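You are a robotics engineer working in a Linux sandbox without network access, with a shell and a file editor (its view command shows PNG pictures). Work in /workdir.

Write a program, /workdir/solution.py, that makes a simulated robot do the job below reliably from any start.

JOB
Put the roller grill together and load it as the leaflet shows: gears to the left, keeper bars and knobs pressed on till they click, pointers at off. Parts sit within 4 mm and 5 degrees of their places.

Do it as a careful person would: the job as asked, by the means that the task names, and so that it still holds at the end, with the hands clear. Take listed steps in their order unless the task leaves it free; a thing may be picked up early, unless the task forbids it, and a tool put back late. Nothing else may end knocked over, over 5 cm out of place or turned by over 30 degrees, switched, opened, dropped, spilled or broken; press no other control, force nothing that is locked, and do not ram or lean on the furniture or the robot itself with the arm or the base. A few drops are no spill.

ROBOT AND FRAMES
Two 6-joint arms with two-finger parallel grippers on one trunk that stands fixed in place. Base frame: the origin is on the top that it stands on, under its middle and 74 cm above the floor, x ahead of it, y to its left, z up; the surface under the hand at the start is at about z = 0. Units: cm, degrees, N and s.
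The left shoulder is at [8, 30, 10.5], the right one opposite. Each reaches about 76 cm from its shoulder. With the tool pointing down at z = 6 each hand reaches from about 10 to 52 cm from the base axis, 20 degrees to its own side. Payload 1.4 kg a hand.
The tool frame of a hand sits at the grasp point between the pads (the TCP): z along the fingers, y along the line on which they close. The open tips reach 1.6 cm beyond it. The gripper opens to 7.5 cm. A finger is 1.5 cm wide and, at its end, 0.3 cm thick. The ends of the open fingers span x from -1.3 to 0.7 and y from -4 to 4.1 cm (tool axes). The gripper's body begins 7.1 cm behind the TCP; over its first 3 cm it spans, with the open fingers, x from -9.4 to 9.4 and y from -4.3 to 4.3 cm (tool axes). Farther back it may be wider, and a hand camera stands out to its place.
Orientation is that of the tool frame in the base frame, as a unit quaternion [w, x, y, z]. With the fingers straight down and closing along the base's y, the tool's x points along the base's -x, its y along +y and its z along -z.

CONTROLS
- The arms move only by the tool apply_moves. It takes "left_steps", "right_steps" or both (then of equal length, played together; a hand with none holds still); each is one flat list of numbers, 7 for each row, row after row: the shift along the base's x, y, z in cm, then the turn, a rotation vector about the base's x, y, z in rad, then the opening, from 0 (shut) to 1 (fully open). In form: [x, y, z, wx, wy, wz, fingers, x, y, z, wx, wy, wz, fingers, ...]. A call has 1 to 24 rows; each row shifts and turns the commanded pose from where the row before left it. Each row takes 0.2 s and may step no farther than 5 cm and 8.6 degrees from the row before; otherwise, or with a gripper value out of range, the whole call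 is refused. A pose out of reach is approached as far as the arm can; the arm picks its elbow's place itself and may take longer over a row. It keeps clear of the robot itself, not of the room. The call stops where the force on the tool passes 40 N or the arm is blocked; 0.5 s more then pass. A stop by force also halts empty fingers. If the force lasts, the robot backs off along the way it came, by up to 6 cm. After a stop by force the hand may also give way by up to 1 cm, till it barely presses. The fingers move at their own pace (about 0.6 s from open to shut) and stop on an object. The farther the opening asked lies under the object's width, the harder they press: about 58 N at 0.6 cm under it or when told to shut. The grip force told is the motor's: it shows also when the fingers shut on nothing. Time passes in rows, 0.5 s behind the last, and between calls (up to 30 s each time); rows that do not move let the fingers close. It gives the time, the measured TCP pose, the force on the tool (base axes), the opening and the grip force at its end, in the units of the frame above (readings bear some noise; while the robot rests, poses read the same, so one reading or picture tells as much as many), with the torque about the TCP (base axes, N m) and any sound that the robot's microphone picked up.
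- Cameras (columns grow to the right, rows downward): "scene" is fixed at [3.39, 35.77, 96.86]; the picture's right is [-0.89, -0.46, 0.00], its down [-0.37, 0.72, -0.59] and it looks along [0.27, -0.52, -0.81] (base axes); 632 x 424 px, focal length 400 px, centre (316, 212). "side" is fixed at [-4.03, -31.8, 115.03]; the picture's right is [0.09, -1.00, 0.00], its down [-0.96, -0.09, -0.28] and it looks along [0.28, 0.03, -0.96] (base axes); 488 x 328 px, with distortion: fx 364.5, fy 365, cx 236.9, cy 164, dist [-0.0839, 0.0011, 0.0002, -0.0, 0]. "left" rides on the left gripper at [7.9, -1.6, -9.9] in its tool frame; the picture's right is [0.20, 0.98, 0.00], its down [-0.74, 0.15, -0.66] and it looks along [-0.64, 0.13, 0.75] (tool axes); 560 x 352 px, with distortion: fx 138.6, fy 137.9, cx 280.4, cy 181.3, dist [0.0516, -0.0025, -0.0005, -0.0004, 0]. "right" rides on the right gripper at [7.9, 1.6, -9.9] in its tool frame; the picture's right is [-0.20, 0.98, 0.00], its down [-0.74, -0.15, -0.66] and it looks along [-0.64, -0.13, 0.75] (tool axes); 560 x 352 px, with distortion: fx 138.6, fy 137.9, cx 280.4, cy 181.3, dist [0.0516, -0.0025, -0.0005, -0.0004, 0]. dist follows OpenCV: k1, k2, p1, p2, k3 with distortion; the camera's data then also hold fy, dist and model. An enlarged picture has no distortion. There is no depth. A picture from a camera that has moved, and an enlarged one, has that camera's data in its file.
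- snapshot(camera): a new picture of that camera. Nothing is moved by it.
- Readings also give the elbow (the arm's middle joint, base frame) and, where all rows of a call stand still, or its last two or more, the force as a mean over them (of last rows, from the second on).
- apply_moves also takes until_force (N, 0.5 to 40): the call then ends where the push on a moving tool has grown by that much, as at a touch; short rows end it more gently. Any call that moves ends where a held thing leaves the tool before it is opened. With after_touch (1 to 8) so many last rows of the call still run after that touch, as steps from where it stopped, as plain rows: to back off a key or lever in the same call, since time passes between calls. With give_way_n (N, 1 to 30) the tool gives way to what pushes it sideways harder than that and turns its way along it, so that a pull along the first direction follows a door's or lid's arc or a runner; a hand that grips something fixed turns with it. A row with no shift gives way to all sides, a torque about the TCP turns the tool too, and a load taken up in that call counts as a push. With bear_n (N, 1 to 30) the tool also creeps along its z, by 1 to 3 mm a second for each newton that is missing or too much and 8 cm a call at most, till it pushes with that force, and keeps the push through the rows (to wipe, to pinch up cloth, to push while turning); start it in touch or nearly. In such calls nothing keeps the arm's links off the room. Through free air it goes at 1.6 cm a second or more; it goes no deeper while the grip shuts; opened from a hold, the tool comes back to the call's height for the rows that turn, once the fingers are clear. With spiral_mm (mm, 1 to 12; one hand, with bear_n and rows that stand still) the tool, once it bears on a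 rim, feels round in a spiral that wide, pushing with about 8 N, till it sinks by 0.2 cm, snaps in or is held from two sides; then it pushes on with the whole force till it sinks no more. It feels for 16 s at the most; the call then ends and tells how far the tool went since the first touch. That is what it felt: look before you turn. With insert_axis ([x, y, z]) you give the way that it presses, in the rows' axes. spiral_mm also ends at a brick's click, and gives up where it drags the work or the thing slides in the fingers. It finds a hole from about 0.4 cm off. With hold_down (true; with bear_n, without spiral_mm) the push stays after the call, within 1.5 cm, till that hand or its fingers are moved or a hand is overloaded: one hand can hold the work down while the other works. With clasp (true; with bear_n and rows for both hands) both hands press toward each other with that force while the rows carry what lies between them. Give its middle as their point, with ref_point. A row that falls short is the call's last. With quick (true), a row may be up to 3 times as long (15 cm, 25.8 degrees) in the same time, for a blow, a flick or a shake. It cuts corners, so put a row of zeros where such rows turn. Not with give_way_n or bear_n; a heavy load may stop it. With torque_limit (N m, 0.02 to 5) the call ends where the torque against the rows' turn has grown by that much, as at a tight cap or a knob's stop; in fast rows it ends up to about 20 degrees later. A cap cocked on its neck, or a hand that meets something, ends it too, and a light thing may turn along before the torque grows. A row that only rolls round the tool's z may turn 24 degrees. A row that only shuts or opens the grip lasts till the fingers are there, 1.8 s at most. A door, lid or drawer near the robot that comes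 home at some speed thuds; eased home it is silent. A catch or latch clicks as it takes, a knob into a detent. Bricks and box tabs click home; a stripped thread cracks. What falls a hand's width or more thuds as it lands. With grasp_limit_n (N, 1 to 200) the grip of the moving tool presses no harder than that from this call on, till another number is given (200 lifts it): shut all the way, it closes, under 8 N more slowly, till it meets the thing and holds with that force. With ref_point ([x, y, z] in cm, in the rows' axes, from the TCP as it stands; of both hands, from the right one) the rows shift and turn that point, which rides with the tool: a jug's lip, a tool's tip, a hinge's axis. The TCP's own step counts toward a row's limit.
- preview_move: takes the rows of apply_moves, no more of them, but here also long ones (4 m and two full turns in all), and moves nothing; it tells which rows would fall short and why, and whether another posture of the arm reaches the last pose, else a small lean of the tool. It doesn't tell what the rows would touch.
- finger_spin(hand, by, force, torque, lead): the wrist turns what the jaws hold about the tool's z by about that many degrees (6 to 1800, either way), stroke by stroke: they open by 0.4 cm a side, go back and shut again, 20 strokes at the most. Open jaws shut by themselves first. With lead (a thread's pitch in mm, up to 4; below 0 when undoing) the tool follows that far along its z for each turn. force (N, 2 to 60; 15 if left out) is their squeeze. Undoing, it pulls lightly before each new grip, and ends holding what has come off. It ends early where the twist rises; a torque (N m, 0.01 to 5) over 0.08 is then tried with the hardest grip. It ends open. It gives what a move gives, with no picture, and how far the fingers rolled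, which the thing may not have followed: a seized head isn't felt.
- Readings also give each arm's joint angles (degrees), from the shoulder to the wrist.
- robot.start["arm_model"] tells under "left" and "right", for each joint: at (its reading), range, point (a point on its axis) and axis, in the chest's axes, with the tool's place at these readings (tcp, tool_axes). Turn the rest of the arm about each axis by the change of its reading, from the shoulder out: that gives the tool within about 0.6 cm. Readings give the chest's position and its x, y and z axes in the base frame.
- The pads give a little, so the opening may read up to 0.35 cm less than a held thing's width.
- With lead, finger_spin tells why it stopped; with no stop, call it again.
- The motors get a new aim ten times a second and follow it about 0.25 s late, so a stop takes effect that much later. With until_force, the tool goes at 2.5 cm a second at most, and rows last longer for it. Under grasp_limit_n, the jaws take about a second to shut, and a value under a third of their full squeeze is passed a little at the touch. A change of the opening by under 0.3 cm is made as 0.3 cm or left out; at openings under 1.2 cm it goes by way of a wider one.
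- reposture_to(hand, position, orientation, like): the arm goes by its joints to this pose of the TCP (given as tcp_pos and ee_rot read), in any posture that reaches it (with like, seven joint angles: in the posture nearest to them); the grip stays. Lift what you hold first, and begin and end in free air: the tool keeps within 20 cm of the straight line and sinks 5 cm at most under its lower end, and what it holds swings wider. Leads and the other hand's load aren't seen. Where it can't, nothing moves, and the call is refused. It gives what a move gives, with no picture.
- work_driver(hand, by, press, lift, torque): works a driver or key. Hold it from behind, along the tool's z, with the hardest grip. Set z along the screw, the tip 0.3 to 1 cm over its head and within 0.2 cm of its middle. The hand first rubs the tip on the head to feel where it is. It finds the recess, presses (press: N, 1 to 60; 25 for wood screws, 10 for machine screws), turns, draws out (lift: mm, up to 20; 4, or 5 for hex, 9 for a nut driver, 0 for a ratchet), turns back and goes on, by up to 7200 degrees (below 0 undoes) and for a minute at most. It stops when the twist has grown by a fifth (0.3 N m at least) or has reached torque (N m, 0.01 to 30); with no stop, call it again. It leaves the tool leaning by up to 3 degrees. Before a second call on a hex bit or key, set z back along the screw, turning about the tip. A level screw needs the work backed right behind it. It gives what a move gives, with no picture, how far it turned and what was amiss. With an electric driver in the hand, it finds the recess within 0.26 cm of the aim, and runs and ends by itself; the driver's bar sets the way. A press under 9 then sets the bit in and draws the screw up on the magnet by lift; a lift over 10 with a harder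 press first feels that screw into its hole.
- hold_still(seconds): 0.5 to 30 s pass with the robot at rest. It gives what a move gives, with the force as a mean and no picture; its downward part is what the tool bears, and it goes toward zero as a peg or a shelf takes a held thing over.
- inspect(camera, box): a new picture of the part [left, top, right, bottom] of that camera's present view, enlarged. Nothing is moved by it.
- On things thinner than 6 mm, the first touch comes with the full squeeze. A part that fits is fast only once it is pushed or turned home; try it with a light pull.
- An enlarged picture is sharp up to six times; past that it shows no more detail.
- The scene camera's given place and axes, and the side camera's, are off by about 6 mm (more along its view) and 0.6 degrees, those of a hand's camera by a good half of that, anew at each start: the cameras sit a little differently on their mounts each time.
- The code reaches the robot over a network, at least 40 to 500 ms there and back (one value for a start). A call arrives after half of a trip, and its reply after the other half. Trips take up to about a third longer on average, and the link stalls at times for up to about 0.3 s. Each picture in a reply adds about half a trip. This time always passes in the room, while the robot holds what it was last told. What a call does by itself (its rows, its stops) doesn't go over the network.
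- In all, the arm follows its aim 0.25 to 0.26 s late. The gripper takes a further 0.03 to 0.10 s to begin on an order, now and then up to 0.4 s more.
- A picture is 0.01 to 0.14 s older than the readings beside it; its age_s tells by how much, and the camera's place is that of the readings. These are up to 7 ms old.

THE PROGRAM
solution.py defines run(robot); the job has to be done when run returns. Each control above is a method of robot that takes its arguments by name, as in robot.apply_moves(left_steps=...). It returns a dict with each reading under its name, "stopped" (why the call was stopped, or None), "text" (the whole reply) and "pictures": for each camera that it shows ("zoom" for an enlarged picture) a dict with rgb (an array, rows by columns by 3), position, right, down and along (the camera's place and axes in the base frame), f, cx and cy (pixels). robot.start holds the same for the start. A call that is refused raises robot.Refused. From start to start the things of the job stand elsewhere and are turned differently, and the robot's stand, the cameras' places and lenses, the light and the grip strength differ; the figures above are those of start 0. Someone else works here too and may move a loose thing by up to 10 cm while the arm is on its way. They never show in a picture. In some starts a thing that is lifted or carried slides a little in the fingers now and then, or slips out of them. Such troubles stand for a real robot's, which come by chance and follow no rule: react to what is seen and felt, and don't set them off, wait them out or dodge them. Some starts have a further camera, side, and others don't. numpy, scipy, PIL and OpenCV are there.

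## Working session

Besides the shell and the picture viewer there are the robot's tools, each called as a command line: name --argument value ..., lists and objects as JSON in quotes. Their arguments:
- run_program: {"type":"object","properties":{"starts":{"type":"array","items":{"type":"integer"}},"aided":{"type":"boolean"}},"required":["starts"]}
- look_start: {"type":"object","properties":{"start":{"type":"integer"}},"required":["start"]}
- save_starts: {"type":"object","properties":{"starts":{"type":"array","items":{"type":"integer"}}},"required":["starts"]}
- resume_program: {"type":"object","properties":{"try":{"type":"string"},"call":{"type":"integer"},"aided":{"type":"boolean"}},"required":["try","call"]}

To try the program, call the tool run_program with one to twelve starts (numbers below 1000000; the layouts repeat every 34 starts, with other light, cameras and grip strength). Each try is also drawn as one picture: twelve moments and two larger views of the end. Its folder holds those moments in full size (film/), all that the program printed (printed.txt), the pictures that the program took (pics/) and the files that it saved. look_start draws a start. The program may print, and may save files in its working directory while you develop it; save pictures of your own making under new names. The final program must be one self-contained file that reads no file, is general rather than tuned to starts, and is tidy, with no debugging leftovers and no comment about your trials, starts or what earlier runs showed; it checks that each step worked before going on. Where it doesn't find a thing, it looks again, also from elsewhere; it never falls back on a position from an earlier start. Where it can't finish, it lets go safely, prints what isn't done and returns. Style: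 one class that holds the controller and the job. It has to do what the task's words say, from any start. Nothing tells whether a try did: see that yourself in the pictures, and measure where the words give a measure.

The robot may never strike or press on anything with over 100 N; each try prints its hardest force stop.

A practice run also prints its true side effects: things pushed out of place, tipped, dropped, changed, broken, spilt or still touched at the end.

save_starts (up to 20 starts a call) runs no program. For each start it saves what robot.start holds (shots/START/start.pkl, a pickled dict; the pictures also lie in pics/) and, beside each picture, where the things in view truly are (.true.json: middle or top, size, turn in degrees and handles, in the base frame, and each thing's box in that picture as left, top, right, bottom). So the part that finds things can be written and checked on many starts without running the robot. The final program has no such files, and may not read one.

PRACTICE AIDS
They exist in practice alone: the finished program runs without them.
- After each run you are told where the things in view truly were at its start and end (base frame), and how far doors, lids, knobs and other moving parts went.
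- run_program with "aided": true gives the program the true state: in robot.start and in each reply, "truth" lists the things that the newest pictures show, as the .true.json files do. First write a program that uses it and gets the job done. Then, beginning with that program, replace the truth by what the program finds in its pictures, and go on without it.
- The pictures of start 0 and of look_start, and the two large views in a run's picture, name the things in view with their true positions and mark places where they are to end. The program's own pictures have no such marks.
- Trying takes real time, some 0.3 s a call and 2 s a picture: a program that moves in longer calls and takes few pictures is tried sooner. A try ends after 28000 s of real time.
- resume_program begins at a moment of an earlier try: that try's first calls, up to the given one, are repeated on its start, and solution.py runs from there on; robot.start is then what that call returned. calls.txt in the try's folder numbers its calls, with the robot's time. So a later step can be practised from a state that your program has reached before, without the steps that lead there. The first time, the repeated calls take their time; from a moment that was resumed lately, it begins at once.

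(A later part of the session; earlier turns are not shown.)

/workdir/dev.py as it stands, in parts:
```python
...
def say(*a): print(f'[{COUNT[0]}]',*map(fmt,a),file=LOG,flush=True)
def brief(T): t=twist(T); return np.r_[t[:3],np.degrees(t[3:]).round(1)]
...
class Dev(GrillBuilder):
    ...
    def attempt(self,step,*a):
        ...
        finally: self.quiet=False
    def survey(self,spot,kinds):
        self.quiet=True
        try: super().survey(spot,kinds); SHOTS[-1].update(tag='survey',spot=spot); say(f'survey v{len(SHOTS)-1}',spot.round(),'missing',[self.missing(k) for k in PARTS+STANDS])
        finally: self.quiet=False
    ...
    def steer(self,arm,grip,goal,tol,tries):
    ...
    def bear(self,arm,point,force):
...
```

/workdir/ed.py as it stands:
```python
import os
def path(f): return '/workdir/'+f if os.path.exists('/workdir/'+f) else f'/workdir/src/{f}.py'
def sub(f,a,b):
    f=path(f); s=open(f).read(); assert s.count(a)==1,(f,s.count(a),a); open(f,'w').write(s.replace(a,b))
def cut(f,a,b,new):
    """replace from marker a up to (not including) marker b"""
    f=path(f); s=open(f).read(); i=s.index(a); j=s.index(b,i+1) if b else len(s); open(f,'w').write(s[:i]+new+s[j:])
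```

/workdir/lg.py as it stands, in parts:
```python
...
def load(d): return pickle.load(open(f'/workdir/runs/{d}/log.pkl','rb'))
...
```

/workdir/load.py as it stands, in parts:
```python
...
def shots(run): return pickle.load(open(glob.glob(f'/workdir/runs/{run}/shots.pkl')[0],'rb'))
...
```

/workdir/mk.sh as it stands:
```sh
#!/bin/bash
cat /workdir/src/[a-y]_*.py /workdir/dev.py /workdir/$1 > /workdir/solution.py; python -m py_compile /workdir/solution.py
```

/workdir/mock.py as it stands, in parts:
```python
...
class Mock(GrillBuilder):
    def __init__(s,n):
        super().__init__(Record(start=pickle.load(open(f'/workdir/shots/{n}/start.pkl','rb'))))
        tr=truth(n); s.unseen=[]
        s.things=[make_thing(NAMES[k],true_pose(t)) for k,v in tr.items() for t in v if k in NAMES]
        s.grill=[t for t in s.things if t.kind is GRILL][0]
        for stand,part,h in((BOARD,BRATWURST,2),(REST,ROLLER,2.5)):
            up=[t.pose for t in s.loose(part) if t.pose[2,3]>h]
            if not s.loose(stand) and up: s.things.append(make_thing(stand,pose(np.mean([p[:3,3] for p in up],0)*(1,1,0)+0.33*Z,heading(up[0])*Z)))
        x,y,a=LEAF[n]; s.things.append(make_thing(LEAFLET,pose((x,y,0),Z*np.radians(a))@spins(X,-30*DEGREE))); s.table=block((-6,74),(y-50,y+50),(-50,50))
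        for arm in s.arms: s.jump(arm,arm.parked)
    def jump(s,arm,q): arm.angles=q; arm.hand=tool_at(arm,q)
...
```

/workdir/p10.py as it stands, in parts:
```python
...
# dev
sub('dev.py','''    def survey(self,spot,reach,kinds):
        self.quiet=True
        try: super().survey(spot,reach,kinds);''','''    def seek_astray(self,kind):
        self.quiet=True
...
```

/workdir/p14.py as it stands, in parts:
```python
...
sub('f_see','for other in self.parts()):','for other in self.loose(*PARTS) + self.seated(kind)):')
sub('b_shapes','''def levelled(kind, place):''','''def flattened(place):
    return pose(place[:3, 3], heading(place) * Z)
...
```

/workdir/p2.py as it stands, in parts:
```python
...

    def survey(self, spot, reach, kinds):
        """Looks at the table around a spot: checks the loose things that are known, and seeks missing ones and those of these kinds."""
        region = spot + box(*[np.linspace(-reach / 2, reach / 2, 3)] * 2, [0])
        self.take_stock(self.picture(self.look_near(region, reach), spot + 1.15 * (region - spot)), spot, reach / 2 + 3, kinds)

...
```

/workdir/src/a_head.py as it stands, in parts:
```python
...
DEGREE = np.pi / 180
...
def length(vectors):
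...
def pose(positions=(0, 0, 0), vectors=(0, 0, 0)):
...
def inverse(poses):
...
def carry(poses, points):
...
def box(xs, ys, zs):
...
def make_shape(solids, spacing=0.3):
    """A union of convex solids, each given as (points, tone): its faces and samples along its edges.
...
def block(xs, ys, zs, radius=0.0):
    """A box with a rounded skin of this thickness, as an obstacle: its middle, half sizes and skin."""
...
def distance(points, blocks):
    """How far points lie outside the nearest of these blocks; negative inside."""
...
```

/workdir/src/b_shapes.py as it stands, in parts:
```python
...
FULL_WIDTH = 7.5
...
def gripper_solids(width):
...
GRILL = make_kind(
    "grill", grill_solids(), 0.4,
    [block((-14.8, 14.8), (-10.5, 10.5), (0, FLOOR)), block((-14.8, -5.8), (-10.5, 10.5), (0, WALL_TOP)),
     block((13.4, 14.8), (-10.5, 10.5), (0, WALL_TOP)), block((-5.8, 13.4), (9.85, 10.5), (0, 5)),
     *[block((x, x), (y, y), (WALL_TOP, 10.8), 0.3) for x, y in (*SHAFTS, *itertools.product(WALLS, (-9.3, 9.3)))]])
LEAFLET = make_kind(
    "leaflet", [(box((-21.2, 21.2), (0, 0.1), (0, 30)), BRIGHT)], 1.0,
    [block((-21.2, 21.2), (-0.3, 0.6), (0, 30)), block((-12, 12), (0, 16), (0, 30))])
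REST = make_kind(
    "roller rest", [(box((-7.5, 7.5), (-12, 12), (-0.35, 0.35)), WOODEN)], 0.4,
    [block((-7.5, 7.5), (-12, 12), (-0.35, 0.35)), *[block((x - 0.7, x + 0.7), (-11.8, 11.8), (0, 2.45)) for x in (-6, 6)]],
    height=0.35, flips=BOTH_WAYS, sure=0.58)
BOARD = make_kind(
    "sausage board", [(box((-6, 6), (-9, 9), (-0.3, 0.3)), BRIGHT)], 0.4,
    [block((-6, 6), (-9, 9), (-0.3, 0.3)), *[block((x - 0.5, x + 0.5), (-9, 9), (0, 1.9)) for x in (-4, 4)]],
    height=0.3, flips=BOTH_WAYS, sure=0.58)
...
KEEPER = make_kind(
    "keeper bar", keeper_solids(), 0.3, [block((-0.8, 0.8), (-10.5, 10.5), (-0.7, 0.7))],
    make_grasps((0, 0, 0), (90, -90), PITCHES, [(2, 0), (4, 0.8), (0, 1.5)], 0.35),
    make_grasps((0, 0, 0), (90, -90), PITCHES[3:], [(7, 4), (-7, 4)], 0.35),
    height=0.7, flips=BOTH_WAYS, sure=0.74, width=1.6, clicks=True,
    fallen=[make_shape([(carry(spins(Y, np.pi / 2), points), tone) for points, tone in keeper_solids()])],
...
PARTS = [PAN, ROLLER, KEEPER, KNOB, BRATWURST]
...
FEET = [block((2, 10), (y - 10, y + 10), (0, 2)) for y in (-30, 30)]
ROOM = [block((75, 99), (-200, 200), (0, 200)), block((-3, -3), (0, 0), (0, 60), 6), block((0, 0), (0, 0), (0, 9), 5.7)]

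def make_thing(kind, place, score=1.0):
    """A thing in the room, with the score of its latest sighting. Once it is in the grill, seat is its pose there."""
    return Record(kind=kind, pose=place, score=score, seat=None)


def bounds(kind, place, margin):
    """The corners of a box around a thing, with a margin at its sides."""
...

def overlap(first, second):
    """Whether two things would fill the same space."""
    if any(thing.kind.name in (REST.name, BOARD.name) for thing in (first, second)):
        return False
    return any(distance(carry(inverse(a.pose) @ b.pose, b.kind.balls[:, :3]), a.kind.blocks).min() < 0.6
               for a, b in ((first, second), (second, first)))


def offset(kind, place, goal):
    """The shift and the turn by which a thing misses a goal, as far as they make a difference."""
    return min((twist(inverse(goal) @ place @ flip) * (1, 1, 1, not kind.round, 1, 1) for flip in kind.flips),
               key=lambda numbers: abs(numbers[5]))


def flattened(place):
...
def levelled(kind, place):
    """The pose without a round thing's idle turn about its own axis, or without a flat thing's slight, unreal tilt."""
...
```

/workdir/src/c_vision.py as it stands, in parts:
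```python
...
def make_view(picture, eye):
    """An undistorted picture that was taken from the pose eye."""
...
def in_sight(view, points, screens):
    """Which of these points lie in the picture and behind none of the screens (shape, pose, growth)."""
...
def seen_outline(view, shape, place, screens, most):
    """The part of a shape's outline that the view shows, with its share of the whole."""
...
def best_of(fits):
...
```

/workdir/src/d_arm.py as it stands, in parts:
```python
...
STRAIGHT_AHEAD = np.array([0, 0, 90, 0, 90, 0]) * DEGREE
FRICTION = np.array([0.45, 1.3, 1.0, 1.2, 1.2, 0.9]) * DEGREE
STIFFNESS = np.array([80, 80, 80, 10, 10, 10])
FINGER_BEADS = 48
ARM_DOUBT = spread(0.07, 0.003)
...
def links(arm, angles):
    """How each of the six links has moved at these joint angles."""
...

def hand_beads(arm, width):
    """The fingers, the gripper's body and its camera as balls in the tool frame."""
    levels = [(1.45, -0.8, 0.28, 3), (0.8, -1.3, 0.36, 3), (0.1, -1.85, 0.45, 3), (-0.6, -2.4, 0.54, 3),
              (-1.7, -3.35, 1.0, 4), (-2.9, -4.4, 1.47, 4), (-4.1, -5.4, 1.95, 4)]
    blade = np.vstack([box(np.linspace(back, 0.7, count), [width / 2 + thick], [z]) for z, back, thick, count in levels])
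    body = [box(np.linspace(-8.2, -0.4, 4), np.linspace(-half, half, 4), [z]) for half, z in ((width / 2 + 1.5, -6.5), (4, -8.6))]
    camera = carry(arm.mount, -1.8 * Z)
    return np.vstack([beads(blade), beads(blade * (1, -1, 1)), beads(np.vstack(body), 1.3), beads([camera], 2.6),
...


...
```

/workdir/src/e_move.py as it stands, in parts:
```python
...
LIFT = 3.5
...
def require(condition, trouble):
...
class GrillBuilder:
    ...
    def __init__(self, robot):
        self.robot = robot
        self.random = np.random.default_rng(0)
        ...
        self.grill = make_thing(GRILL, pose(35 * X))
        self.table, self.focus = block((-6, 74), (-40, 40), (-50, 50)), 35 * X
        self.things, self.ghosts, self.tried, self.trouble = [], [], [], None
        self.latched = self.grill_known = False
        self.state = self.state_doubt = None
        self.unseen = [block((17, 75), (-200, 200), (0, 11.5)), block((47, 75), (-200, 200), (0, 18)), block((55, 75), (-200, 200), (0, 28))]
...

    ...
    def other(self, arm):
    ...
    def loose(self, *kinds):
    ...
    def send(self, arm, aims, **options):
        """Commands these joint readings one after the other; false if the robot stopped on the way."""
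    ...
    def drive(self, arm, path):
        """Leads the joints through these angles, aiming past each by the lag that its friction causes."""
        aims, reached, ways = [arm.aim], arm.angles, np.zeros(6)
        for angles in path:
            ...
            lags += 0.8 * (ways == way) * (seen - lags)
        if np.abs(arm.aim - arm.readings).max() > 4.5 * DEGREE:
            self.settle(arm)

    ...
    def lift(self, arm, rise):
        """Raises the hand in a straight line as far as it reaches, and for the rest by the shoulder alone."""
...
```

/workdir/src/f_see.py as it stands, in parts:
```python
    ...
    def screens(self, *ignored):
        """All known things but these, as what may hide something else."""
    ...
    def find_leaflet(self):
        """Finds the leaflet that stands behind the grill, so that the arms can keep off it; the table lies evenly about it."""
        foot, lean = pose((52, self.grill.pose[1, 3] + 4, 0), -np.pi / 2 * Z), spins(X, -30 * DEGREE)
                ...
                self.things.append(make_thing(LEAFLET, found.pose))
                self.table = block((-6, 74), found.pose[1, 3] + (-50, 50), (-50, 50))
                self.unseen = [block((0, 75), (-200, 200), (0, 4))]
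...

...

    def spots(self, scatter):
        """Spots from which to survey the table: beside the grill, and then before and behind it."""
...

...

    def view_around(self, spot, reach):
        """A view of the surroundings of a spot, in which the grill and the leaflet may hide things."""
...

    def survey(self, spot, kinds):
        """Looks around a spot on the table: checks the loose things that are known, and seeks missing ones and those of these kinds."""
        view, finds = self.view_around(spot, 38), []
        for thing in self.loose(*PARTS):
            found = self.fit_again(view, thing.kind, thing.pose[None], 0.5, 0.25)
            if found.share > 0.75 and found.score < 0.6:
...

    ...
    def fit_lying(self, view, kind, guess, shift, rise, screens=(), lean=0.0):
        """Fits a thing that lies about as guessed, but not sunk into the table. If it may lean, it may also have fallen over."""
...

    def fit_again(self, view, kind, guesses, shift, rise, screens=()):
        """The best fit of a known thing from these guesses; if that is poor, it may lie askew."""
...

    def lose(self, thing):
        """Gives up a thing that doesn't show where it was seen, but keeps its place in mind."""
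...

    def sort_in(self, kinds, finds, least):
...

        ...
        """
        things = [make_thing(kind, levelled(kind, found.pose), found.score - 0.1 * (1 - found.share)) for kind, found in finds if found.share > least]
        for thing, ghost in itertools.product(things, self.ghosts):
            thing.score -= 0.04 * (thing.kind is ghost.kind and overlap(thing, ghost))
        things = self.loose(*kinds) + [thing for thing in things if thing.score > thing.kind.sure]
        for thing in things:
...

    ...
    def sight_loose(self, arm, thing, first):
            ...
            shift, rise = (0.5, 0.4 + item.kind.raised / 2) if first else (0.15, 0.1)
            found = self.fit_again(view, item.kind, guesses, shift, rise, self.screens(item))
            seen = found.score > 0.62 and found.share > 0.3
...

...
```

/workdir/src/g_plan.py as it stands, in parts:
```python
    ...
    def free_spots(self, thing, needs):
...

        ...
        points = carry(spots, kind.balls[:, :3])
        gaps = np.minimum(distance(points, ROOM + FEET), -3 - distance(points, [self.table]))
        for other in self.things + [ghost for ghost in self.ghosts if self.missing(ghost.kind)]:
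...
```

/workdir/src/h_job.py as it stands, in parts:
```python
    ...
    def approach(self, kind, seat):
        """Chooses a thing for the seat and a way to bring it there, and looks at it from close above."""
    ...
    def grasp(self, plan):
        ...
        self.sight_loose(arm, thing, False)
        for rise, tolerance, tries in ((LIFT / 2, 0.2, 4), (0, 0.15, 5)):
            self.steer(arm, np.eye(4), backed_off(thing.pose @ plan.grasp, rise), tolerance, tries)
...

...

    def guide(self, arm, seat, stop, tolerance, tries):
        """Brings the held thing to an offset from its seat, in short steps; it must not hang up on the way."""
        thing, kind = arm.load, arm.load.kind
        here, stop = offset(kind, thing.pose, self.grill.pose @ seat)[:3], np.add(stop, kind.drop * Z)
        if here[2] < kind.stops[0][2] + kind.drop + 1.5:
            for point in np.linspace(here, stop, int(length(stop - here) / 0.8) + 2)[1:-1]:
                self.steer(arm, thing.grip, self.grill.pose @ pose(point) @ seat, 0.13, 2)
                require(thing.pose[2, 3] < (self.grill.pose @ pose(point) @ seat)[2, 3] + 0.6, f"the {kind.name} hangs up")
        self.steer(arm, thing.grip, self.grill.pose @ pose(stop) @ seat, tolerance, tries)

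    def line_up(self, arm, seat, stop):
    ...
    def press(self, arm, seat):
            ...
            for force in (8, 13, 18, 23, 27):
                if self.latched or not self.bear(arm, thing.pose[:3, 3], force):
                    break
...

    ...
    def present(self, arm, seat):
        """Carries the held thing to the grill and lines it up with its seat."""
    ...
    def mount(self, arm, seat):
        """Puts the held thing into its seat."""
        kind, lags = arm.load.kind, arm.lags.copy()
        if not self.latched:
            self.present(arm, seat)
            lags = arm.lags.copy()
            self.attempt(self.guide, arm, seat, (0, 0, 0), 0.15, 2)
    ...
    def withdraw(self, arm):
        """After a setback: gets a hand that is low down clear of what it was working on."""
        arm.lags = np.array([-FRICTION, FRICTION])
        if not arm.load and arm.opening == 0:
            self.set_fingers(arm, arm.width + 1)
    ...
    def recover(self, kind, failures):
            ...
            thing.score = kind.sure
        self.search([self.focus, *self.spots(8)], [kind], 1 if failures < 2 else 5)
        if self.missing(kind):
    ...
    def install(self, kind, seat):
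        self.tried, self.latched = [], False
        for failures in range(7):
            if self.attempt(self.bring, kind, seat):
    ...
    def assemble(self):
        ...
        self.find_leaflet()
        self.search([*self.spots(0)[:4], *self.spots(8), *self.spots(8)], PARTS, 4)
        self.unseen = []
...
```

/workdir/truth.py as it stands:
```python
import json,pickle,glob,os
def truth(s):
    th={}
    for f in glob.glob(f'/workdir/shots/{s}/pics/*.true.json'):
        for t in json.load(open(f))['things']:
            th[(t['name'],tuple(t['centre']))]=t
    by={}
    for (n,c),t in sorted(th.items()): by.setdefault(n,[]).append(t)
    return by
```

```bash
cd /workdir && cat > p16.py <<'E'
from ed import *
# friction
sub('d_arm','''FRICTION = np.array([0.45, 1.3, 1.0, 1.2, 1.2, 0.9]) * DEGREE
''','''FRICTION = np.array([0.45, 1.3, 1.0, 1.2, 1.2, 0.9]) * DEGREE
LAGS = np.radians([[-0.4, -1.6, -1.2, -1.45, -1.05, -0.9], [0.4, 1.0, 0.9, 1.15, 1.05, 0.9]])
''')
sub('d_arm','''    arm.lags = np.array([-FRICTION, FRICTION])
    arm.opening, arm.load, arm.views = FULL_WIDTH, None, []''','''    arm.lags, arm.opening, arm.load, arm.views = LAGS, FULL_WIDTH, None, []''')
sub('d_arm','''def hand_beads(arm, width):''','''def strain(arm, angles):
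    """The friction of each joint as a share of its usual one; that of the shoulder grows with the reach."""
    reach = length(carry(links(arm, angles)[2], arm.points[3])[:2] - arm.points[0, :2])
    return np.r_[1, 0.15 + reach / 32, np.ones(4)]


def hand_beads(arm, width):''')
cut('e_move','        aims, reached, ways = [arm.aim]','        if np.abs(arm.aim - arm.readings).max() > 4.5','''        aims, reached, ways, shares = [arm.aim], arm.angles, np.zeros(6), strain(arm, path[-1])
        for angles in path:
            moving = np.abs(angles - reached) > 0.07 * DEGREE
            ways = np.where(moving, np.sign(angles - reached), ways)
            reached = np.where(moving, angles, reached)
            lags = np.where(ways > 0, arm.lags[1], arm.lags[0])
            aims.append(np.where(moving, np.clip(angles - arm.offsets + shares * lags, *arm.limits), aims[-1]))
        require(self.send(arm, aims[1:]), f"the {arm.name} arm met something")
        news = np.clip(ways * (arm.aim - arm.readings) / shares, -0.5 * FRICTION, 3 * FRICTION) - ways * lags
        arm.lags = arm.lags + (0.4 * ways + [[-0.2], [0.2]] * np.abs(ways)) * news
''')
sub('h_job','''        kind, lags = arm.load.kind, arm.lags.copy()
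        if not self.latched:
            self.present(arm, seat)
            lags = arm.lags.copy()''','''        kind, lags = arm.load.kind, arm.lags
        if not self.latched:
            self.present(arm, seat)
            lags = arm.lags''')
sub('h_job','arm.lags = np.array([-FRICTION, FRICTION])','arm.lags = LAGS')
# gentler descent, hang-ups, pressing
sub('h_job','((LIFT / 2, 0.2, 4), (0, 0.15, 5))','((LIFT / 2, 0.2, 4), (0.6, 0.3, 1), (0, 0.15, 5))')
cut('h_job','        here, stop = offset(kind, thing.pose','        self.steer(arm, thing.grip, self.grill.pose @ pose(stop) @ seat, tolerance','''        here, stop = offset(kind, thing.pose, self.grill.pose @ seat)[:3], np.add(stop, kind.drop * Z)
        clear = kind.stops[0][2] + kind.drop
        if here[2] < clear + 1.5:
            for point in np.linspace(here, stop, int(length(stop - here) / 0.8) + 2)[1:-1]:
                self.steer(arm, thing.grip, self.grill.pose @ pose(point) @ seat, 0.13, 2)
                require(point[2] > clear or self.height_over(thing, seat) < point[2] + 0.6, f"the {kind.name} hangs up")
''')
sub('h_job','''    def guide(self, arm, seat''','''    def height_over(self, thing, seat):
        return thing.pose[2, 3] - (self.grill.pose @ seat)[2, 3]

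    def guide(self, arm, seat''')
sub('h_job','''                if self.latched or not self.bear(arm, thing.pose[:3, 3], force):''','''                perched = force > 13 and self.height_over(thing, seat) > 0.15
                if self.latched or perched or not self.bear(arm, thing.pose[:3, 3], force):''')
# search
sub('h_job','''self.search([self.focus, *self.spots(8)], [kind], 1 if failures < 2 else 5)''','''self.search([self.focus, *self.quarters(8)][:1 if failures < 2 else 5], [kind], 6)''')
sub('h_job','''self.search([*self.spots(0)[:4], *self.spots(8), *self.spots(8)], PARTS, 4)''','''self.search(self.quarters(0), PARTS, 10)''')
sub('h_job','for failures in range(7):','for failures in range(9):')
cut('f_see','    def spots(self, scatter):','    def view_around(','''    def quarters(self, scatter):
        """Spots from which to survey the table on both sides of the grill."""
        spots = [(22, -38, 0), (52, -38, 0), (52, 32, 0), (22, 32, 0)] + self.grill.pose[1, 3] * Y
        return spots + self.random.uniform(-scatter, scatter, (4, 3)) * (1, 1, 0)

    def least_seen(self):
        """The open spot of the table around which the surveys have shown least."""
        gaps = [distance(carry(inverse(thing.pose), CELLS + Z), thing.kind.blocks) for thing in self.loose(GRILL, LEAFLET)]
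        free = np.min([*gaps, distance(CELLS, ROOM + FEET), -distance(CELLS, [self.table]) - 3], axis=0) > 1
        near = length(CELLS[free, None] - CELLS) < 13
        best = (near @ (free * 0.3 ** self.shown)).argmax()
        self.shown += 0.5 * near[best]
        return CELLS[free][best]

    def search(self, spots, kinds, more):
        """Seeks these kinds around these spots; then, as long as a part is missing, it surveys up to so many more."""
        self.shown /= 2
        for spot in spots:
            self.attempt(self.survey, spot, kinds)
        for _ in range(more):
            if any(map(self.missing, PARTS)):
                self.attempt(self.survey, self.least_seen(), [])

''')
sub('f_see','''        for thing in self.loose(*PARTS):
            found = self.fit_again(view, thing.kind, thing.pose[None], 0.5, 0.25)''','''        around_cells = [in_sight(view, CELLS + aside, view.screens[:1]) for aside in box((-5, 5), (-5, 5), [1])]
        self.shown += np.all([*around_cells, in_sight(view, CELLS + Z, view.screens), length(CELLS - spot) < 25], axis=0)
        for thing in self.loose(*PARTS):
            found = self.fit_again(view, thing, thing.pose[None], 0.5, 0.25)''')
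cut('f_see','    def fit_again(','    def lose(','''    def fit_again(self, view, thing, guesses, shift, rise, screens=()):
        """The best fit of a known thing from these guesses. If that is poor it may lie askew, above all where it can lean on something."""
        kind = thing.kind
        found = best_of(self.fit_lying(view, kind, guess, shift, rise, screens) for guess in guesses)
        if found.score > kind.sure or found.share < 0.3:
            return found
        askew = self.fit_lying(view, kind, found.pose, shift, 2 * rise, screens, 0.1)
        found = best_of([found, self.fit_lying(view, kind, flattened(askew.pose), shift / 2, rise, screens)])
        propped = any(gap_between(thing, other) < 2.5 for other in self.things if other is not thing)
        return askew if askew.score > found.score + (0.04 if propped else 0.12) else found

''')
sub('f_see','self.fit_again(view, item.kind, guesses,','self.fit_again(view, item, guesses,')
sub('f_see','''[thing for thing in things if thing.score > thing.kind.sure]''','''[thing for thing in things if thing.score > thing.kind.sure and distance(thing.pose[:3, 3], [self.table]) < 0]''')
sub('f_see','''block((-6, 74), found.pose[1, 3] + (-50, 50), (-50, 50))''','''block((-3, 71), found.pose[1, 3] + (-59, 59), (-50, 50))''')
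sub('e_move','''block((-6, 74), (-40, 40), (-50, 50)), 35 * X''','''block((-3, 71), (-40, 40), (-50, 50)), 35 * X''')
sub('e_move','''        self.things, self.ghosts, self.tried, self.trouble = [], [], [], None
''','''        self.things, self.ghosts, self.tried, self.trouble = [], [], [], None
        self.shown = np.zeros(len(CELLS))
''')
sub('g_plan','-3 - distance(points, [self.table])','-7 - distance(points, [self.table])') if os.path.exists('src/g_plan.py') else None
cut('b_shapes','def overlap(first, second):','def offset(','''def gap_between(thing, other):
    """How far the middle line of a thing keeps from another thing."""
    return distance(carry(inverse(other.pose) @ thing.pose, thing.kind.balls[:, :3]), other.kind.blocks).min()


def overlap(first, second):
    """Whether two things would fill the same space."""
    if any(thing.kind.name in (REST.name, BOARD.name) for thing in (first, second)):
        return False
    return min(gap_between(first, second), gap_between(second, first)) < 0.6


''')
sub('b_shapes','''

def make_thing(''','''CELLS = box(range(4, 68, 4), range(-80, 81, 4), [0])


def make_thing(''')
sub('mock.py','block((-6,74),(y-50,y+50),(-50,50))','block((-3,71),(y-59,y+59),(-50,50))')
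E
python p16.py && cat t47.py | head -30; python - <<'E'
import pickle,sys
sys.path.insert(0,'/workdir')
from truth import truth
L=pickle.load(open('/workdir/leaf.pkl','rb'))
import numpy as np
d=[];xs=[]
for n in L:
    try: tr=truth(n)
    except Exception: continue
    for k,v in tr.items():
        for t in v:
            if k in('steel roller','keeper bar','dial knob','bratwurst','drip pan'): d.append(t['centre'][1]-L[n][1]); xs.append(t['centre'][0])
print(np.percentile(d,[0,1,99,100]),np.percentile(xs,[0,1,99,100]))
E
```

```text
from replay import *
from t44 import CASES
for run,kind,true in CASES[:3]:
    c,arm,s=replay(run,-1); S=shots(run); sv=[s for s in S if s['tag']=='survey']; true_=carry(s['gauge'],np.array(true))
    V=[v for v in map(view_of,[S[-1],*sv[-7:]]) if in_sight(v,true_+box((-4,4),(-4,4),[0]),[]).all()][:3]
    for v in V: v.screens+=c.screens(*c.loose(*PARTS,*STANDS))
    it=iter(V*2); c.view_around=lambda *a:next(it); c.focus=true_*(1,1,0)+(3,2,0); t0=time.time()
    c.seek_astray(kind); print(run,true_,[(brief(t.pose),round(t.score,2)) for t in c.loose(kind)],time.time()-t0)
    c.survey(c.focus,[kind]); print([round(t.score,2) for t in c.loose(kind)])
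    try: p=c.plan([t for t in c.loose(kind) if length(t.pose[:3,3]-true_)<2],kind.seats[len(c.seated(kind))]); print(p.totals.min(),p.spot is None)
    except Setback as e: print(e)Traceback (most recent call last):
  File "<stdin>", line 13, in <module>
    return _quantile_unchecked(
        a, q, axis, out, overwrite_input, method, keepdims, weights)
    return _ureduce(a,
                    func=_quantile_ureduce_func,
    ...<5 lines>...
                    overwrite_input=overwrite_input,
                    method=method)
    r = func(a, **kwargs)
    result = _quantile(arr,
                       quantiles=q,
    ...<2 lines>...
                       out=out,
                       weights=wgt)
    slices_having_nans = np.isnan(arr[-1, ...])
                                  ~~~^^^^^^^^^
IndexError: index -1 is out of bounds for axis 0 with size 0
```

```bash
cd /workdir && cat truth.py; python - <<'E'
import pickle,sys
sys.path.insert(0,'/workdir')
from truth import truth
L=pickle.load(open('/workdir/leaf.pkl','rb'))
import numpy as np
d=[];xs=[]
for n in range(34):
    tr=truth(n)
    for k,v in tr.items():
        for t in v:
            if k in('steel roller','keeper bar','dial knob','bratwurst','drip pan'): d.append(t['centre'][1]-L[n][1]); xs.append(t['centre'][0])
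print(np.sort(d)[[0,1,2,3,4,-3,-2,-1]],np.sort(xs)[[0,1,2,3,-3,-2,-1]])
E
cat replay.py
```

```text
import json,pickle,glob,os
def truth(s):
    th={}
    for f in glob.glob(f'/workdir/shots/{s}/pics/*.true.json'):
        for t in json.load(open(f))['things']:
            th[(t['name'],tuple(t['centre']))]=t
    by={}
    for (n,c),t in sorted(th.items()): by.setdefault(n,[]).append(t)
    return by
[-62.8 -61.  -57.7 -57.7 -57.6  43.4  43.8  44.2] [ 6.7  8.   8.5 13.2 65.9 66.1 66.7]
from mock import *
from load import shots,view_of,brief
ALLK={k.name:k for k in (*PARTS,*STANDS,GRILL,LEAFLET)}
def replay(run,i,held=None):
    S=shots(run); s=S[i]; n=int(run.split('start')[1])
    c=GrillBuilder(Record(start=pickle.load(open(f'/workdir/shots/{n%34}/start.pkl','rb')))); c.unseen=[]
    c.things=[Record(kind=ALLK[n],pose=p,seat=seat,score=0.8) for n,p,seat in s['things']]; c.grill=c.things[0]
    leaf=[t for t in c.things if t.kind is LEAFLET]
    if leaf: c.table=block((-6,74),leaf[0].pose[1,3]+(-50,50),(-50,50))
    for a in c.arms:
        last=[t for t in S[:i+1 or None] if t['arm']==a.name][-1]
        a.offsets,a.mount=last['offsets'],last['mount']; a.shift=last['hand'][:3,3]-tool_at(a,last['angles'])[:3,3]
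        a.angles=last['angles'] if last is s else a.parked; a.hand=tool_at(a,a.angles); a.width=a.opening=last['width']
    arm=[a for a in c.arms if a.name==s['arm']][0]
    if held:
        t=min(c.loose(held),key=lambda t:length(t.pose[:3,3]-arm.hand[:3,3])); t.grip=t.ideal=inverse(arm.hand)@t.pose; arm.load=t; arm.opening=0; t.origin=t.pose
    return c,arm,s
```

```bash
cd /workdir && python - <<'E'
import pickle,sys
sys.path.insert(0,'/workdir')
from truth import truth
L=pickle.load(open('/workdir/leaf.pkl','rb'))
import numpy as np
for n in range(34):
    tr=truth(n); ys=[t['centre'][1] for k,v in tr.items() for t in v if k in('steel roller','keeper bar','dial knob','bratwurst','drip pan')]
    g=tr['roller grill'][0]['centre'][1]
    if min(ys)-L[n][1]<-55: print(n,np.round(L[n],1),'grill',g,min(ys),max(ys))
E
python - <<'E'
exec(open('/workdir/load.py').read())
import sys; sys.path.insert(0,'/workdir')
from truth import truth
for f in sorted(glob.glob('/workdir/runs/04[03]_*/shots.pkl')):
    S=pickle.load(open(f,'rb')); n=int(f.split('start')[1].split('/')[0])%34
    th=S[40]['things']; l=[p for k,p,_ in th if k=='leaflet'][0]; ys=[p[1,3] for k,p,_ in th if k not in('leaflet','grill')]
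    print(n,round(min(ys)-l[1,3]),round(max(ys)-l[1,3]),end=' | ')
E
```

```text
0 [ 50.6 -17.2 -93.5] grill -18.8 -74.8 18.4
2 [ 52.3   5.1 -92.5] grill 0.0 -51.1 42.0
3 [ 53.8 -14.6 -89.5] grill -18.5 -71.9 15.7
11 [ 51.4  23.  -92. ] grill 21.9 -33.2 54.7
14 [ 52.4  20.4 -86.1] grill 22.6 -35.0 54.8
15 [ 50.  -10.7 -91.8] grill -20.4 -73.5 19.0
17 [ 51.5   3.  -89.5] grill 0.0 -53.2 44.6
20 [ 51.4 -17.1 -88.2] grill -19.6 -73.7 17.4
24 [ 51.6  -5.3 -93. ] grill -9.0 -62.6 33.6
26 [ 52.9  -5.8 -88.6] grill -8.5 -60.9 27.7
27 [ 55.2  -0.6 -87.7] grill -5.0 -57.5 36.3
28 [ 53.8   7.2 -89.2] grill 6.8 -50.5 43.4
31 [ 52.8  30.2 -93.1] grill 21.3 -30.8 61.3
33 [ 51.9  -5.1 -87.8] grill -7.7 -62.8 36.0
0 -59 35 | 4 -53 45 | 9 -55 40 | 14 -56 34 | 15 -64 30 | 16 -53 32 | 18 -55 33 | 19 -53 35 | 27 -57 37 | 31 -60 33 | 8 -55 35 | 9 -54 40 | 10 -53 31 | 14 -57 33 | 16 -53 31 | 26 -54 35 | 27 -57 37 | 29 -55 28 | 30 -55 29 | 31 -60 32 | 
```

```bash
cd /workdir && cat > p17.py <<'E'
from ed import *
sub('f_see','''block((-3, 71), found.pose[1, 3] + (-59, 59), (-50, 50))''','''block((-6, 74), (found.pose[1, 3] + self.grill.pose[1, 3]) / 2 + np.array([-50, 50]), (-50, 50))''')
sub('f_see','''the table lies evenly about it."""''','''the table lies evenly about the two."""''')
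sub('e_move','''block((-3, 71), (-40, 40), (-50, 50)), 35 * X''','''block((-6, 74), (-40, 40), (-50, 50)), 35 * X''')
sub('g_plan','-7 - distance(points, [self.table])','-3 - distance(points, [self.table])')
sub('f_see','-distance(CELLS, [self.table]) - 3]','7 - distance(CELLS, [self.table])]')
sub('f_see',''' and distance(thing.pose[:3, 3], [self.table]) < 0]''',''']''')
sub('f_see','''        things = [make_thing(kind, levelled(kind, found.pose), found.score - 0.1 * (1 - found.share)) for kind, found in finds if found.share > least]
''','''        things = [make_thing(kind, levelled(kind, found.pose), found.score - 0.1 * (1 - found.share)) for kind, found in finds
                  if found.share > least and found.pose[0, 3] > -1 and distance(found.pose[:3, 3], [self.table]) < 14]
''')
sub('mock.py','block((-3,71),(y-59,y+59),(-50,50))','block((-6,74),(y+s.grill.pose[1,3])/2+np.array([-50,50]),(-50,50))')
E
python p17.py && cat > t67.py <<'E'
# coverage of the table by surveys (kinematic)
from mock import *
class M(Mock):
    def travel(s,arm,goals):
        require(len(goals),'no'); s.jump(arm,goals[0])
    def picture(s,arm,points):
        eye, lens = arm.hand @ arm.mount, s.robot.start["pictures"][arm.name]
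        local = carry(inverse(eye), points); flat = np.clip(local[:, :2] / np.maximum(local[:, 2:], 0.1), -2, 2)
        pixels = (lens["cx"], lens["cy"]) + lens["f"] * flat * (1 + lens["dist"][0] * length(flat)[:, None] ** 2)
        size = np.array(lens["rgb"].shape[1::-1]); low, high = np.clip([pixels.min(0) - 6, pixels.max(0) + 6], 0, size)
        half = np.maximum((high - low) / 2, size / 10); middle = np.clip((low + high) / 2, half, size - half)
        z=(size/2/half).min()
        v=make_view(dict(rgb=np.zeros((352,560,3)),f=lens['f']*z,cx=280+(lens['cx']-middle[0])*z,cy=176+(lens['cy']-middle[1])*z),eye)
        v.screens=[(make_shape(gripper_solids(arm.width), 20), arm.hand, 0.25)]; return v
    def survey(s,spot,kinds):
        view=s.view_around(spot,38)
        around_cells = [in_sight(view, CELLS + aside, view.screens[:1]) for aside in box((-5, 5), (-5, 5), [1])]
        s.shown += np.all([*around_cells, in_sight(view, CELLS + Z, view.screens), length(CELLS - spot) < 25], axis=0)
        s.log.append(spot[:2].round().astype(int).tolist())
        s.hits.append([seen_outline(view,t.kind.shape,t.pose,(),300).share>0.8 and np.abs(t.pose[:3,3]-spot).max()<26 for t in s.loose(*PARTS)])
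    def missing(s,k): return 1
for n in map(int,sys.argv[1:]):
    c=M(n); c.log=[]; c.hits=[]; c.search(c.quarters(0),PARTS,10); H=np.array(c.hits)
    print(n,c.log[4:]); print('  first',[int(h.argmax()) if h.any() else -1 for h in H.T],'count',H.sum(0))
E
python t67.py 31 9 15 0 14
```

```text
31 [[16, 12], [16, 40], [52, 8], [12, 68], [20, -20], [52, 76], [52, -20], [52, 48], [56, 16], [12, -8]]
  first [1, 1, 1, 1, 2, 2, 0, 1, 0, 7, 3, 3, 3, 3] count [3 4 2 4 3 3 3 4 3 1 3 4 3 3]
9 [[16, 44], [16, -12], [32, -32], [52, 16], [16, -48], [12, 16], [52, -20], [24, 28], [52, 48], [52, -48]]
  first [1, 1, 1, 1, 2, 2, 6, -1, 0, -1, 3, 3, 2, 2] count [4 2 4 2 3 2 2 0 2 0 3 3 5 4]
15 [[36, 28], [20, -40], [56, -40], [16, -12], [60, 20], [20, 32], [12, -52], [44, -48], [48, 8], [12, -20]]
  first [0, 1, 1, 1, 4, 2, 0, 0, 0, 3, 4, 2, 2, 2] count [2 3 2 3 3 3 2 3 2 3 3 3 3 2]
0 [[40, 28], [12, -8], [16, -44], [48, -60], [56, 24], [52, -36], [8, -60], [56, 0], [12, -16], [16, 20]]
  first [0, 1, 1, 1, 2, 2, 0, 0, 0, 3, 3, 3, 2, 2] count [3 2 3 3 5 3 4 4 4 3 2 3 4 5]
14 [[16, 20], [24, -24], [16, 48], [52, -28], [12, 68], [12, -20], [16, 8], [60, 48], [52, 0], [44, 68]]
  first [5, 0, 1, 1, 2, 2, 0, 5, 0, 6, 3, 3, 2, 2] count [4 5 3 3 2 3 4 1 5 1 2 3 2 3]
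```

```bash
cd /workdir && cat > t68.py <<'E'
import sys; sys.argv=sys.argv[:1]
exec(open('/workdir/t67.py').read())
c=M(9)
for reach in (38,30,24):
  out=''
  for spot in [(15,30),(8,46),(8,14),(8,-52),(20,20),(12,0),(22,40),(40,30),(62,35),(62,-55)]:
    spot=np.r_[spot,0.]; r=[]
    for k in range(4):
        try: v=c.view_around(spot,reach)
        except Setback: r.append(0); continue
        r.append(in_sight(v,spot+box(range(-8,9,4),range(-8,9,4),[1]),v.screens[:1]).mean())
    out+=f' {spot[:2].astype(int).tolist()}{np.mean(r):.2f}/{v.eye[2,3]:.0f}'
  print(reach,out)
E
python t68.py
```

```text
38  [15, 30]0.88/24 [8, 46]0.87/31 [8, 14]0.91/31 [8, -52]0.98/28 [20, 20]0.94/22 [12, 0]0.99/26 [22, 40]0.95/34 [40, 30]1.00/43 [62, 35]1.00/39 [62, -55]1.00/34
30  [15, 30]0.95/25 [8, 46]0.97/26 [8, 14]0.96/25 [8, -52]0.95/30 [20, 20]0.95/32 [12, 0]0.97/30 [22, 40]0.96/28 [40, 30]1.00/27 [62, 35]0.99/26 [62, -55]0.99/22
24  [15, 30]0.96/21 [8, 46]0.95/30 [8, 14]0.97/24 [8, -52]0.97/24 [20, 20]0.98/23 [12, 0]1.00/30 [22, 40]0.94/26 [40, 30]0.96/28 [62, 35]0.99/23 [62, -55]0.97/25
```

```bash
cd /workdir && cat > p18.py <<'E'
from ed import *
sub('f_see','self.attempt(self.survey, spot, kinds)','self.attempt(self.survey, spot, 38, kinds)')
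sub('f_see','self.attempt(self.survey, self.least_seen(), [])','self.attempt(self.survey, self.least_seen(), 30, [])')
sub('f_see','def survey(self, spot, kinds):','def survey(self, spot, reach, kinds):')
sub('f_see','view, finds = self.view_around(spot, 38), []','view, finds = self.view_around(spot, reach), []')
sub('f_see','box((-5, 5), (-5, 5), [1])','box((-7, 7), (-7, 7), [1])')
sub('dev.py','def survey(self,spot,kinds):','def survey(self,spot,reach,kinds):')
sub('dev.py','super().survey(spot,kinds)','super().survey(spot,reach,kinds)')
sub('t67.py','def survey(s,spot,kinds):','def survey(s,spot,reach,kinds):')
sub('t67.py','view_around(spot,38)','view_around(spot,reach)')
sub('t67.py','box((-5, 5), (-5, 5), [1])','box((-7, 7), (-7, 7), [1])')
sub('t47.py','c.survey(c.focus,[kind])','c.survey(c.focus,38,[kind])')
E
python p18.py; python t67.py 31 9 15 0 14 30 8 26
```

```text
31 [[16, 12], [16, 48], [52, 8], [20, -20], [12, 72], [52, 72], [52, -20], [20, 36], [36, 76], [16, 8]]
  first [1, 1, 1, 1, 2, 2, 0, 1, 0, 5, 3, 3, 3, 3] count [2 3 2 3 2 2 2 3 3 1 2 3 2 1]
9 [[20, 44], [32, -32], [16, -12], [52, 20], [16, -48], [16, 20], [44, -48], [40, 44], [52, -20], [12, 44]]
  first [1, 1, 1, 1, 2, 2, 5, 8, 0, 4, 3, 3, 2, 2] count [3 2 3 2 3 2 1 1 3 1 4 3 4 3]
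15 [[36, 28], [52, -40], [20, -40], [20, 28], [16, -12], [56, 24], [12, -40], [16, 12], [56, 12], [44, -48]]
  first [0, 1, 1, 1, 4, 2, 0, 0, 0, 3, 4, 2, 2, 2] count [1 3 3 3 3 3 2 3 3 3 2 3 5 3]
0 [[40, 28], [12, -8], [16, -40], [12, -60], [56, 24], [48, -64], [16, 12], [52, -36], [56, 0], [12, -24]]
  first [0, 1, 1, 1, 2, 2, 0, 0, 0, 3, 3, 3, 2, 2] count [1 2 3 2 3 4 3 1 1 3 4 3 4 4]
14 [[20, -20], [16, 48], [16, 20], [48, -28], [52, 0], [8, 64], [16, 8], [36, 64], [16, 40], [20, -24]]
  first [7, 0, 1, 1, 2, 2, 0, 13, 0, 5, 3, 3, 2, 2] count [3 4 3 3 1 1 2 1 4 3 2 2 3 3]
30 [[40, 28], [16, -44], [12, -16], [16, 12], [24, 36], [8, -56], [44, -60], [52, 8], [52, -36], [20, -32]]
  first [1, 0, 1, 1, 2, 2, 0, 0, 0, 3, 3, 2, 2, 4] count [1 3 2 2 2 3 3 3 3 2 2 2 2 1]
8 [[32, -32], [20, 40], [12, -52], [52, 40], [16, 12], [12, -16], [40, -48], [16, 40], [52, -24], [24, 24]]
  first [1, 1, 1, 1, 2, 2, 0, 0, 0, 3, 3, 2, 2, 2] count [2 1 1 1 2 1 2 2 2 1 2 3 2 2]
26 [[16, -12], [24, 36], [32, -36], [20, 8], [52, 40], [12, -52], [48, -48], [12, 40], [16, -16], [56, 16]]
  first [1, 1, 1, 1, 2, 2, 6, 0, 0, 3, -1, 3, 2, 2] count [2 2 2 2 3 3 1 1 2 1 0 1 2 2]
```

```bash
cd /workdir && sed -n 1,60p src/b_shapes.py
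```

```text
# ---------------------------------------------------------------- the things of the job

FLOOR, WALL_TOP, PANEL_TOP, SLOT_FLOOR, PITCH, BAY_MIDDLE = 1.2, 10.0, 10.05, 7.36, 3.6, 3.8
WALLS = (-6.5, 14.1)
FULL_WIDTH = 7.5
SHAFTS = ((-11.0, 5.4), (-11.0, -4.2))


def grill_solids():
    solids = [(box((-14.8, 14.8), (-10.5, 10.5), (0.55, FLOOR)), ANY),
              (rounded((-14.8, -7.2), (-10.5, 10.5), (FLOOR, PANEL_TOP), 0.45), REDDISH),
              (box((-5.8, 13.4), (9.85, 10.5), (FLOOR, 4.95)), ANY)]
    for middle in WALLS:
        xs = (middle - 0.69, middle + 0.69)
        solids.append((box(xs, (-10.5, 10.5), (FLOOR, SLOT_FLOOR)), ANY))
        for k in range(-3, 3):
            foot = np.clip((k * PITCH + 0.45, (k + 1) * PITCH - 0.45), -10.3, 10.3)
            outer = np.abs(foot) > 10
            foot = np.where(outer, np.sign(foot) * 10.5, foot)
            top = np.where(outer, foot, foot + (0.28, -0.28))
            solids.append((np.vstack([box(xs, foot, (SLOT_FLOOR, WALL_TOP - 0.38)), box(xs, top, (WALL_TOP,))]), ANY))
        solids += [(lathe([(WALL_TOP, 0.3), (10.67, 0.3), (10.92, 0.18)], at=(middle, y, 0), sides=16), ANY) for y in (-9.3, 9.3)]
    for x, y in SHAFTS:
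        solids.append((lathe([(PANEL_TOP, 0.28), (11.08, 0.28)], at=(x, y, 0), sides=16), np.negative(REDDISH)))
        tick = box((1.88, 2.37), (-0.06, 0.06), (-0.001, 0.001))
        solids += [(carry(pose((x, y, PANEL_TOP), -Z * (k + 2) * np.pi / 4), tick), (0, 0.7, 0.7)) for k in range(7)]
    return solids


def pan_solids():
    corner = lathe([(-1.2, 0.5), (-1.08, 0.73), (-0.8, 0.9), (0.78, 0.9)])
    body = (box((-8.27, 8.27), (-7.7, 9.5), [0])[:, None] + corner).reshape(-1, 3)
    return [(body, ANY), (rounded((-2.2, 2.2), (-10.4, -8.6), (-1.15, 1.22), 0.3), DARK)]


def roller_solids():
    return [(lathe([(-8.6, 1.31), (9.15, 1.31), (9.3, 1.16)], 0), ANY), (lathe([(-9.3, 1.52), (-8.6, 1.52)], 0), DARK),
            (lathe([(-10.8, 0.34), (-9.3, 0.34)], 0, sides=16), ANY), (lathe([(9.3, 0.34), (10.8, 0.34)], 0, sides=16), ANY)]


def keeper_solids():
    holes = [lathe([(z - 0.001, 0.44), (z + 0.001, 0.44)], at=(0, y, 0), sides=16) for y in (-9.3, 9.3) for z in (-0.69, 0.69)]
    return [(points, DARK) for points in [box((-0.8, 0.8), (-10.5, 10.5), (-0.69, 0.69))] + holes]


def knob_solids():
    return [(lathe([(-1, 1.55), (-0.5, 1.55), (0.72, 1.5), (0.84, 1.465), (0.93, 1.375), (0.965, 1.25)]), DARK),
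            (box((-0.125, 0.125), (-1.37, -0.17), (0.98, 0.99)), BRIGHT),
            (np.vstack([box((-0.125, 0.125), (-1.63, -radius), [z]) for z, radius in ((-0.84, 1.55), (0.76, 1.5))]), BRIGHT)]


def shows_pointer(knob, eye):
    """Whether a knob's pointer, on its top or at its side, shows well enough from an eye to tell its heading."""
    way = unit(carry(inverse(knob), eye[:3, 3]))
    return way[2] > 0.5 or way[1] < -0.55


def knob_grasps(pitches, cost, sink):
    """Grasps of a knob; the more they lean, the more it matters that the pointer faces the hand camera."""
    grasps = make_grasps((0, 0, 0), range(0, 360, 15), pitches, [(0, cost)], sink)
```

```bash
cd /workdir && cat > x12.py <<'E'
class Tip(Dev):
    def install(s,kind,seat):
        if kind is not KEEPER: return
        plan=s.approach(kind,seat); s.grasp(plan); s.lift(plan.arm,plan.rise); say('TIP first'); s.tip_over(plan.arm)
        t=plan.thing; s.attempt(s.look_from_above,plan.arm,bounds(kind,t.pose,2),20); s.picture(plan.arm,bounds(kind,t.pose,2)); say('LOOK',len(SHOTS)-1)
        others=[o for o in s.loose(kind) if o is not t]; old=s.loose
        s.plan=lambda things,seat,p=s.plan: Dev.plan(s,[x for x in things if not any(x is o for o in others)] or things,seat)
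        try: super().install(kind,seat)
        except Setback as e: say('GIVEUP',e)
    def tip_over(s,arm):
        say('TIPOVER',arm.width); super().tip_over(arm); s.attempt(s.look_from_above,arm,bounds(KEEPER,s.last.pose,2),20); s.picture(arm,bounds(KEEPER,s.last.pose,2)); say('LOOK',len(SHOTS)-1,brief(s.last.pose))
    def grasp(s,plan): s.last=plan.thing; super().grasp(plan)
Dev=Tip
E
./mk.sh x12.py && python t47.py 2>&1 | tail -4 | cut -c1-200 && python mock.py 9 14
```

```text
1.1648614680739713 True
037_start29 [26.19 -4.85  9.2 ] [(array([ 16.88,  16.88,   1.45,   0.02,   0.02, -90.17]), 0.8), (array([ 25.79,  -5.03,   9.39, -11.07,   0.81, 171.31]), np.float64(0.76))] 17.466484546661377
[0.8, np.float64(0.8)]
2.1763303609215177 True
9 dr: R1 | ro: L2 L1 L1 L1 L10 | ke: R1 R0 | kn: L1 L2 | br: R2 R2 R2 R2 10s
14 dr: L1 | ro: L0 L1 L1 L1 L1 | ke: R4>L0 R5>L0 | kn: L3 L7 | br: L3 L4 R6 R4 14s
```

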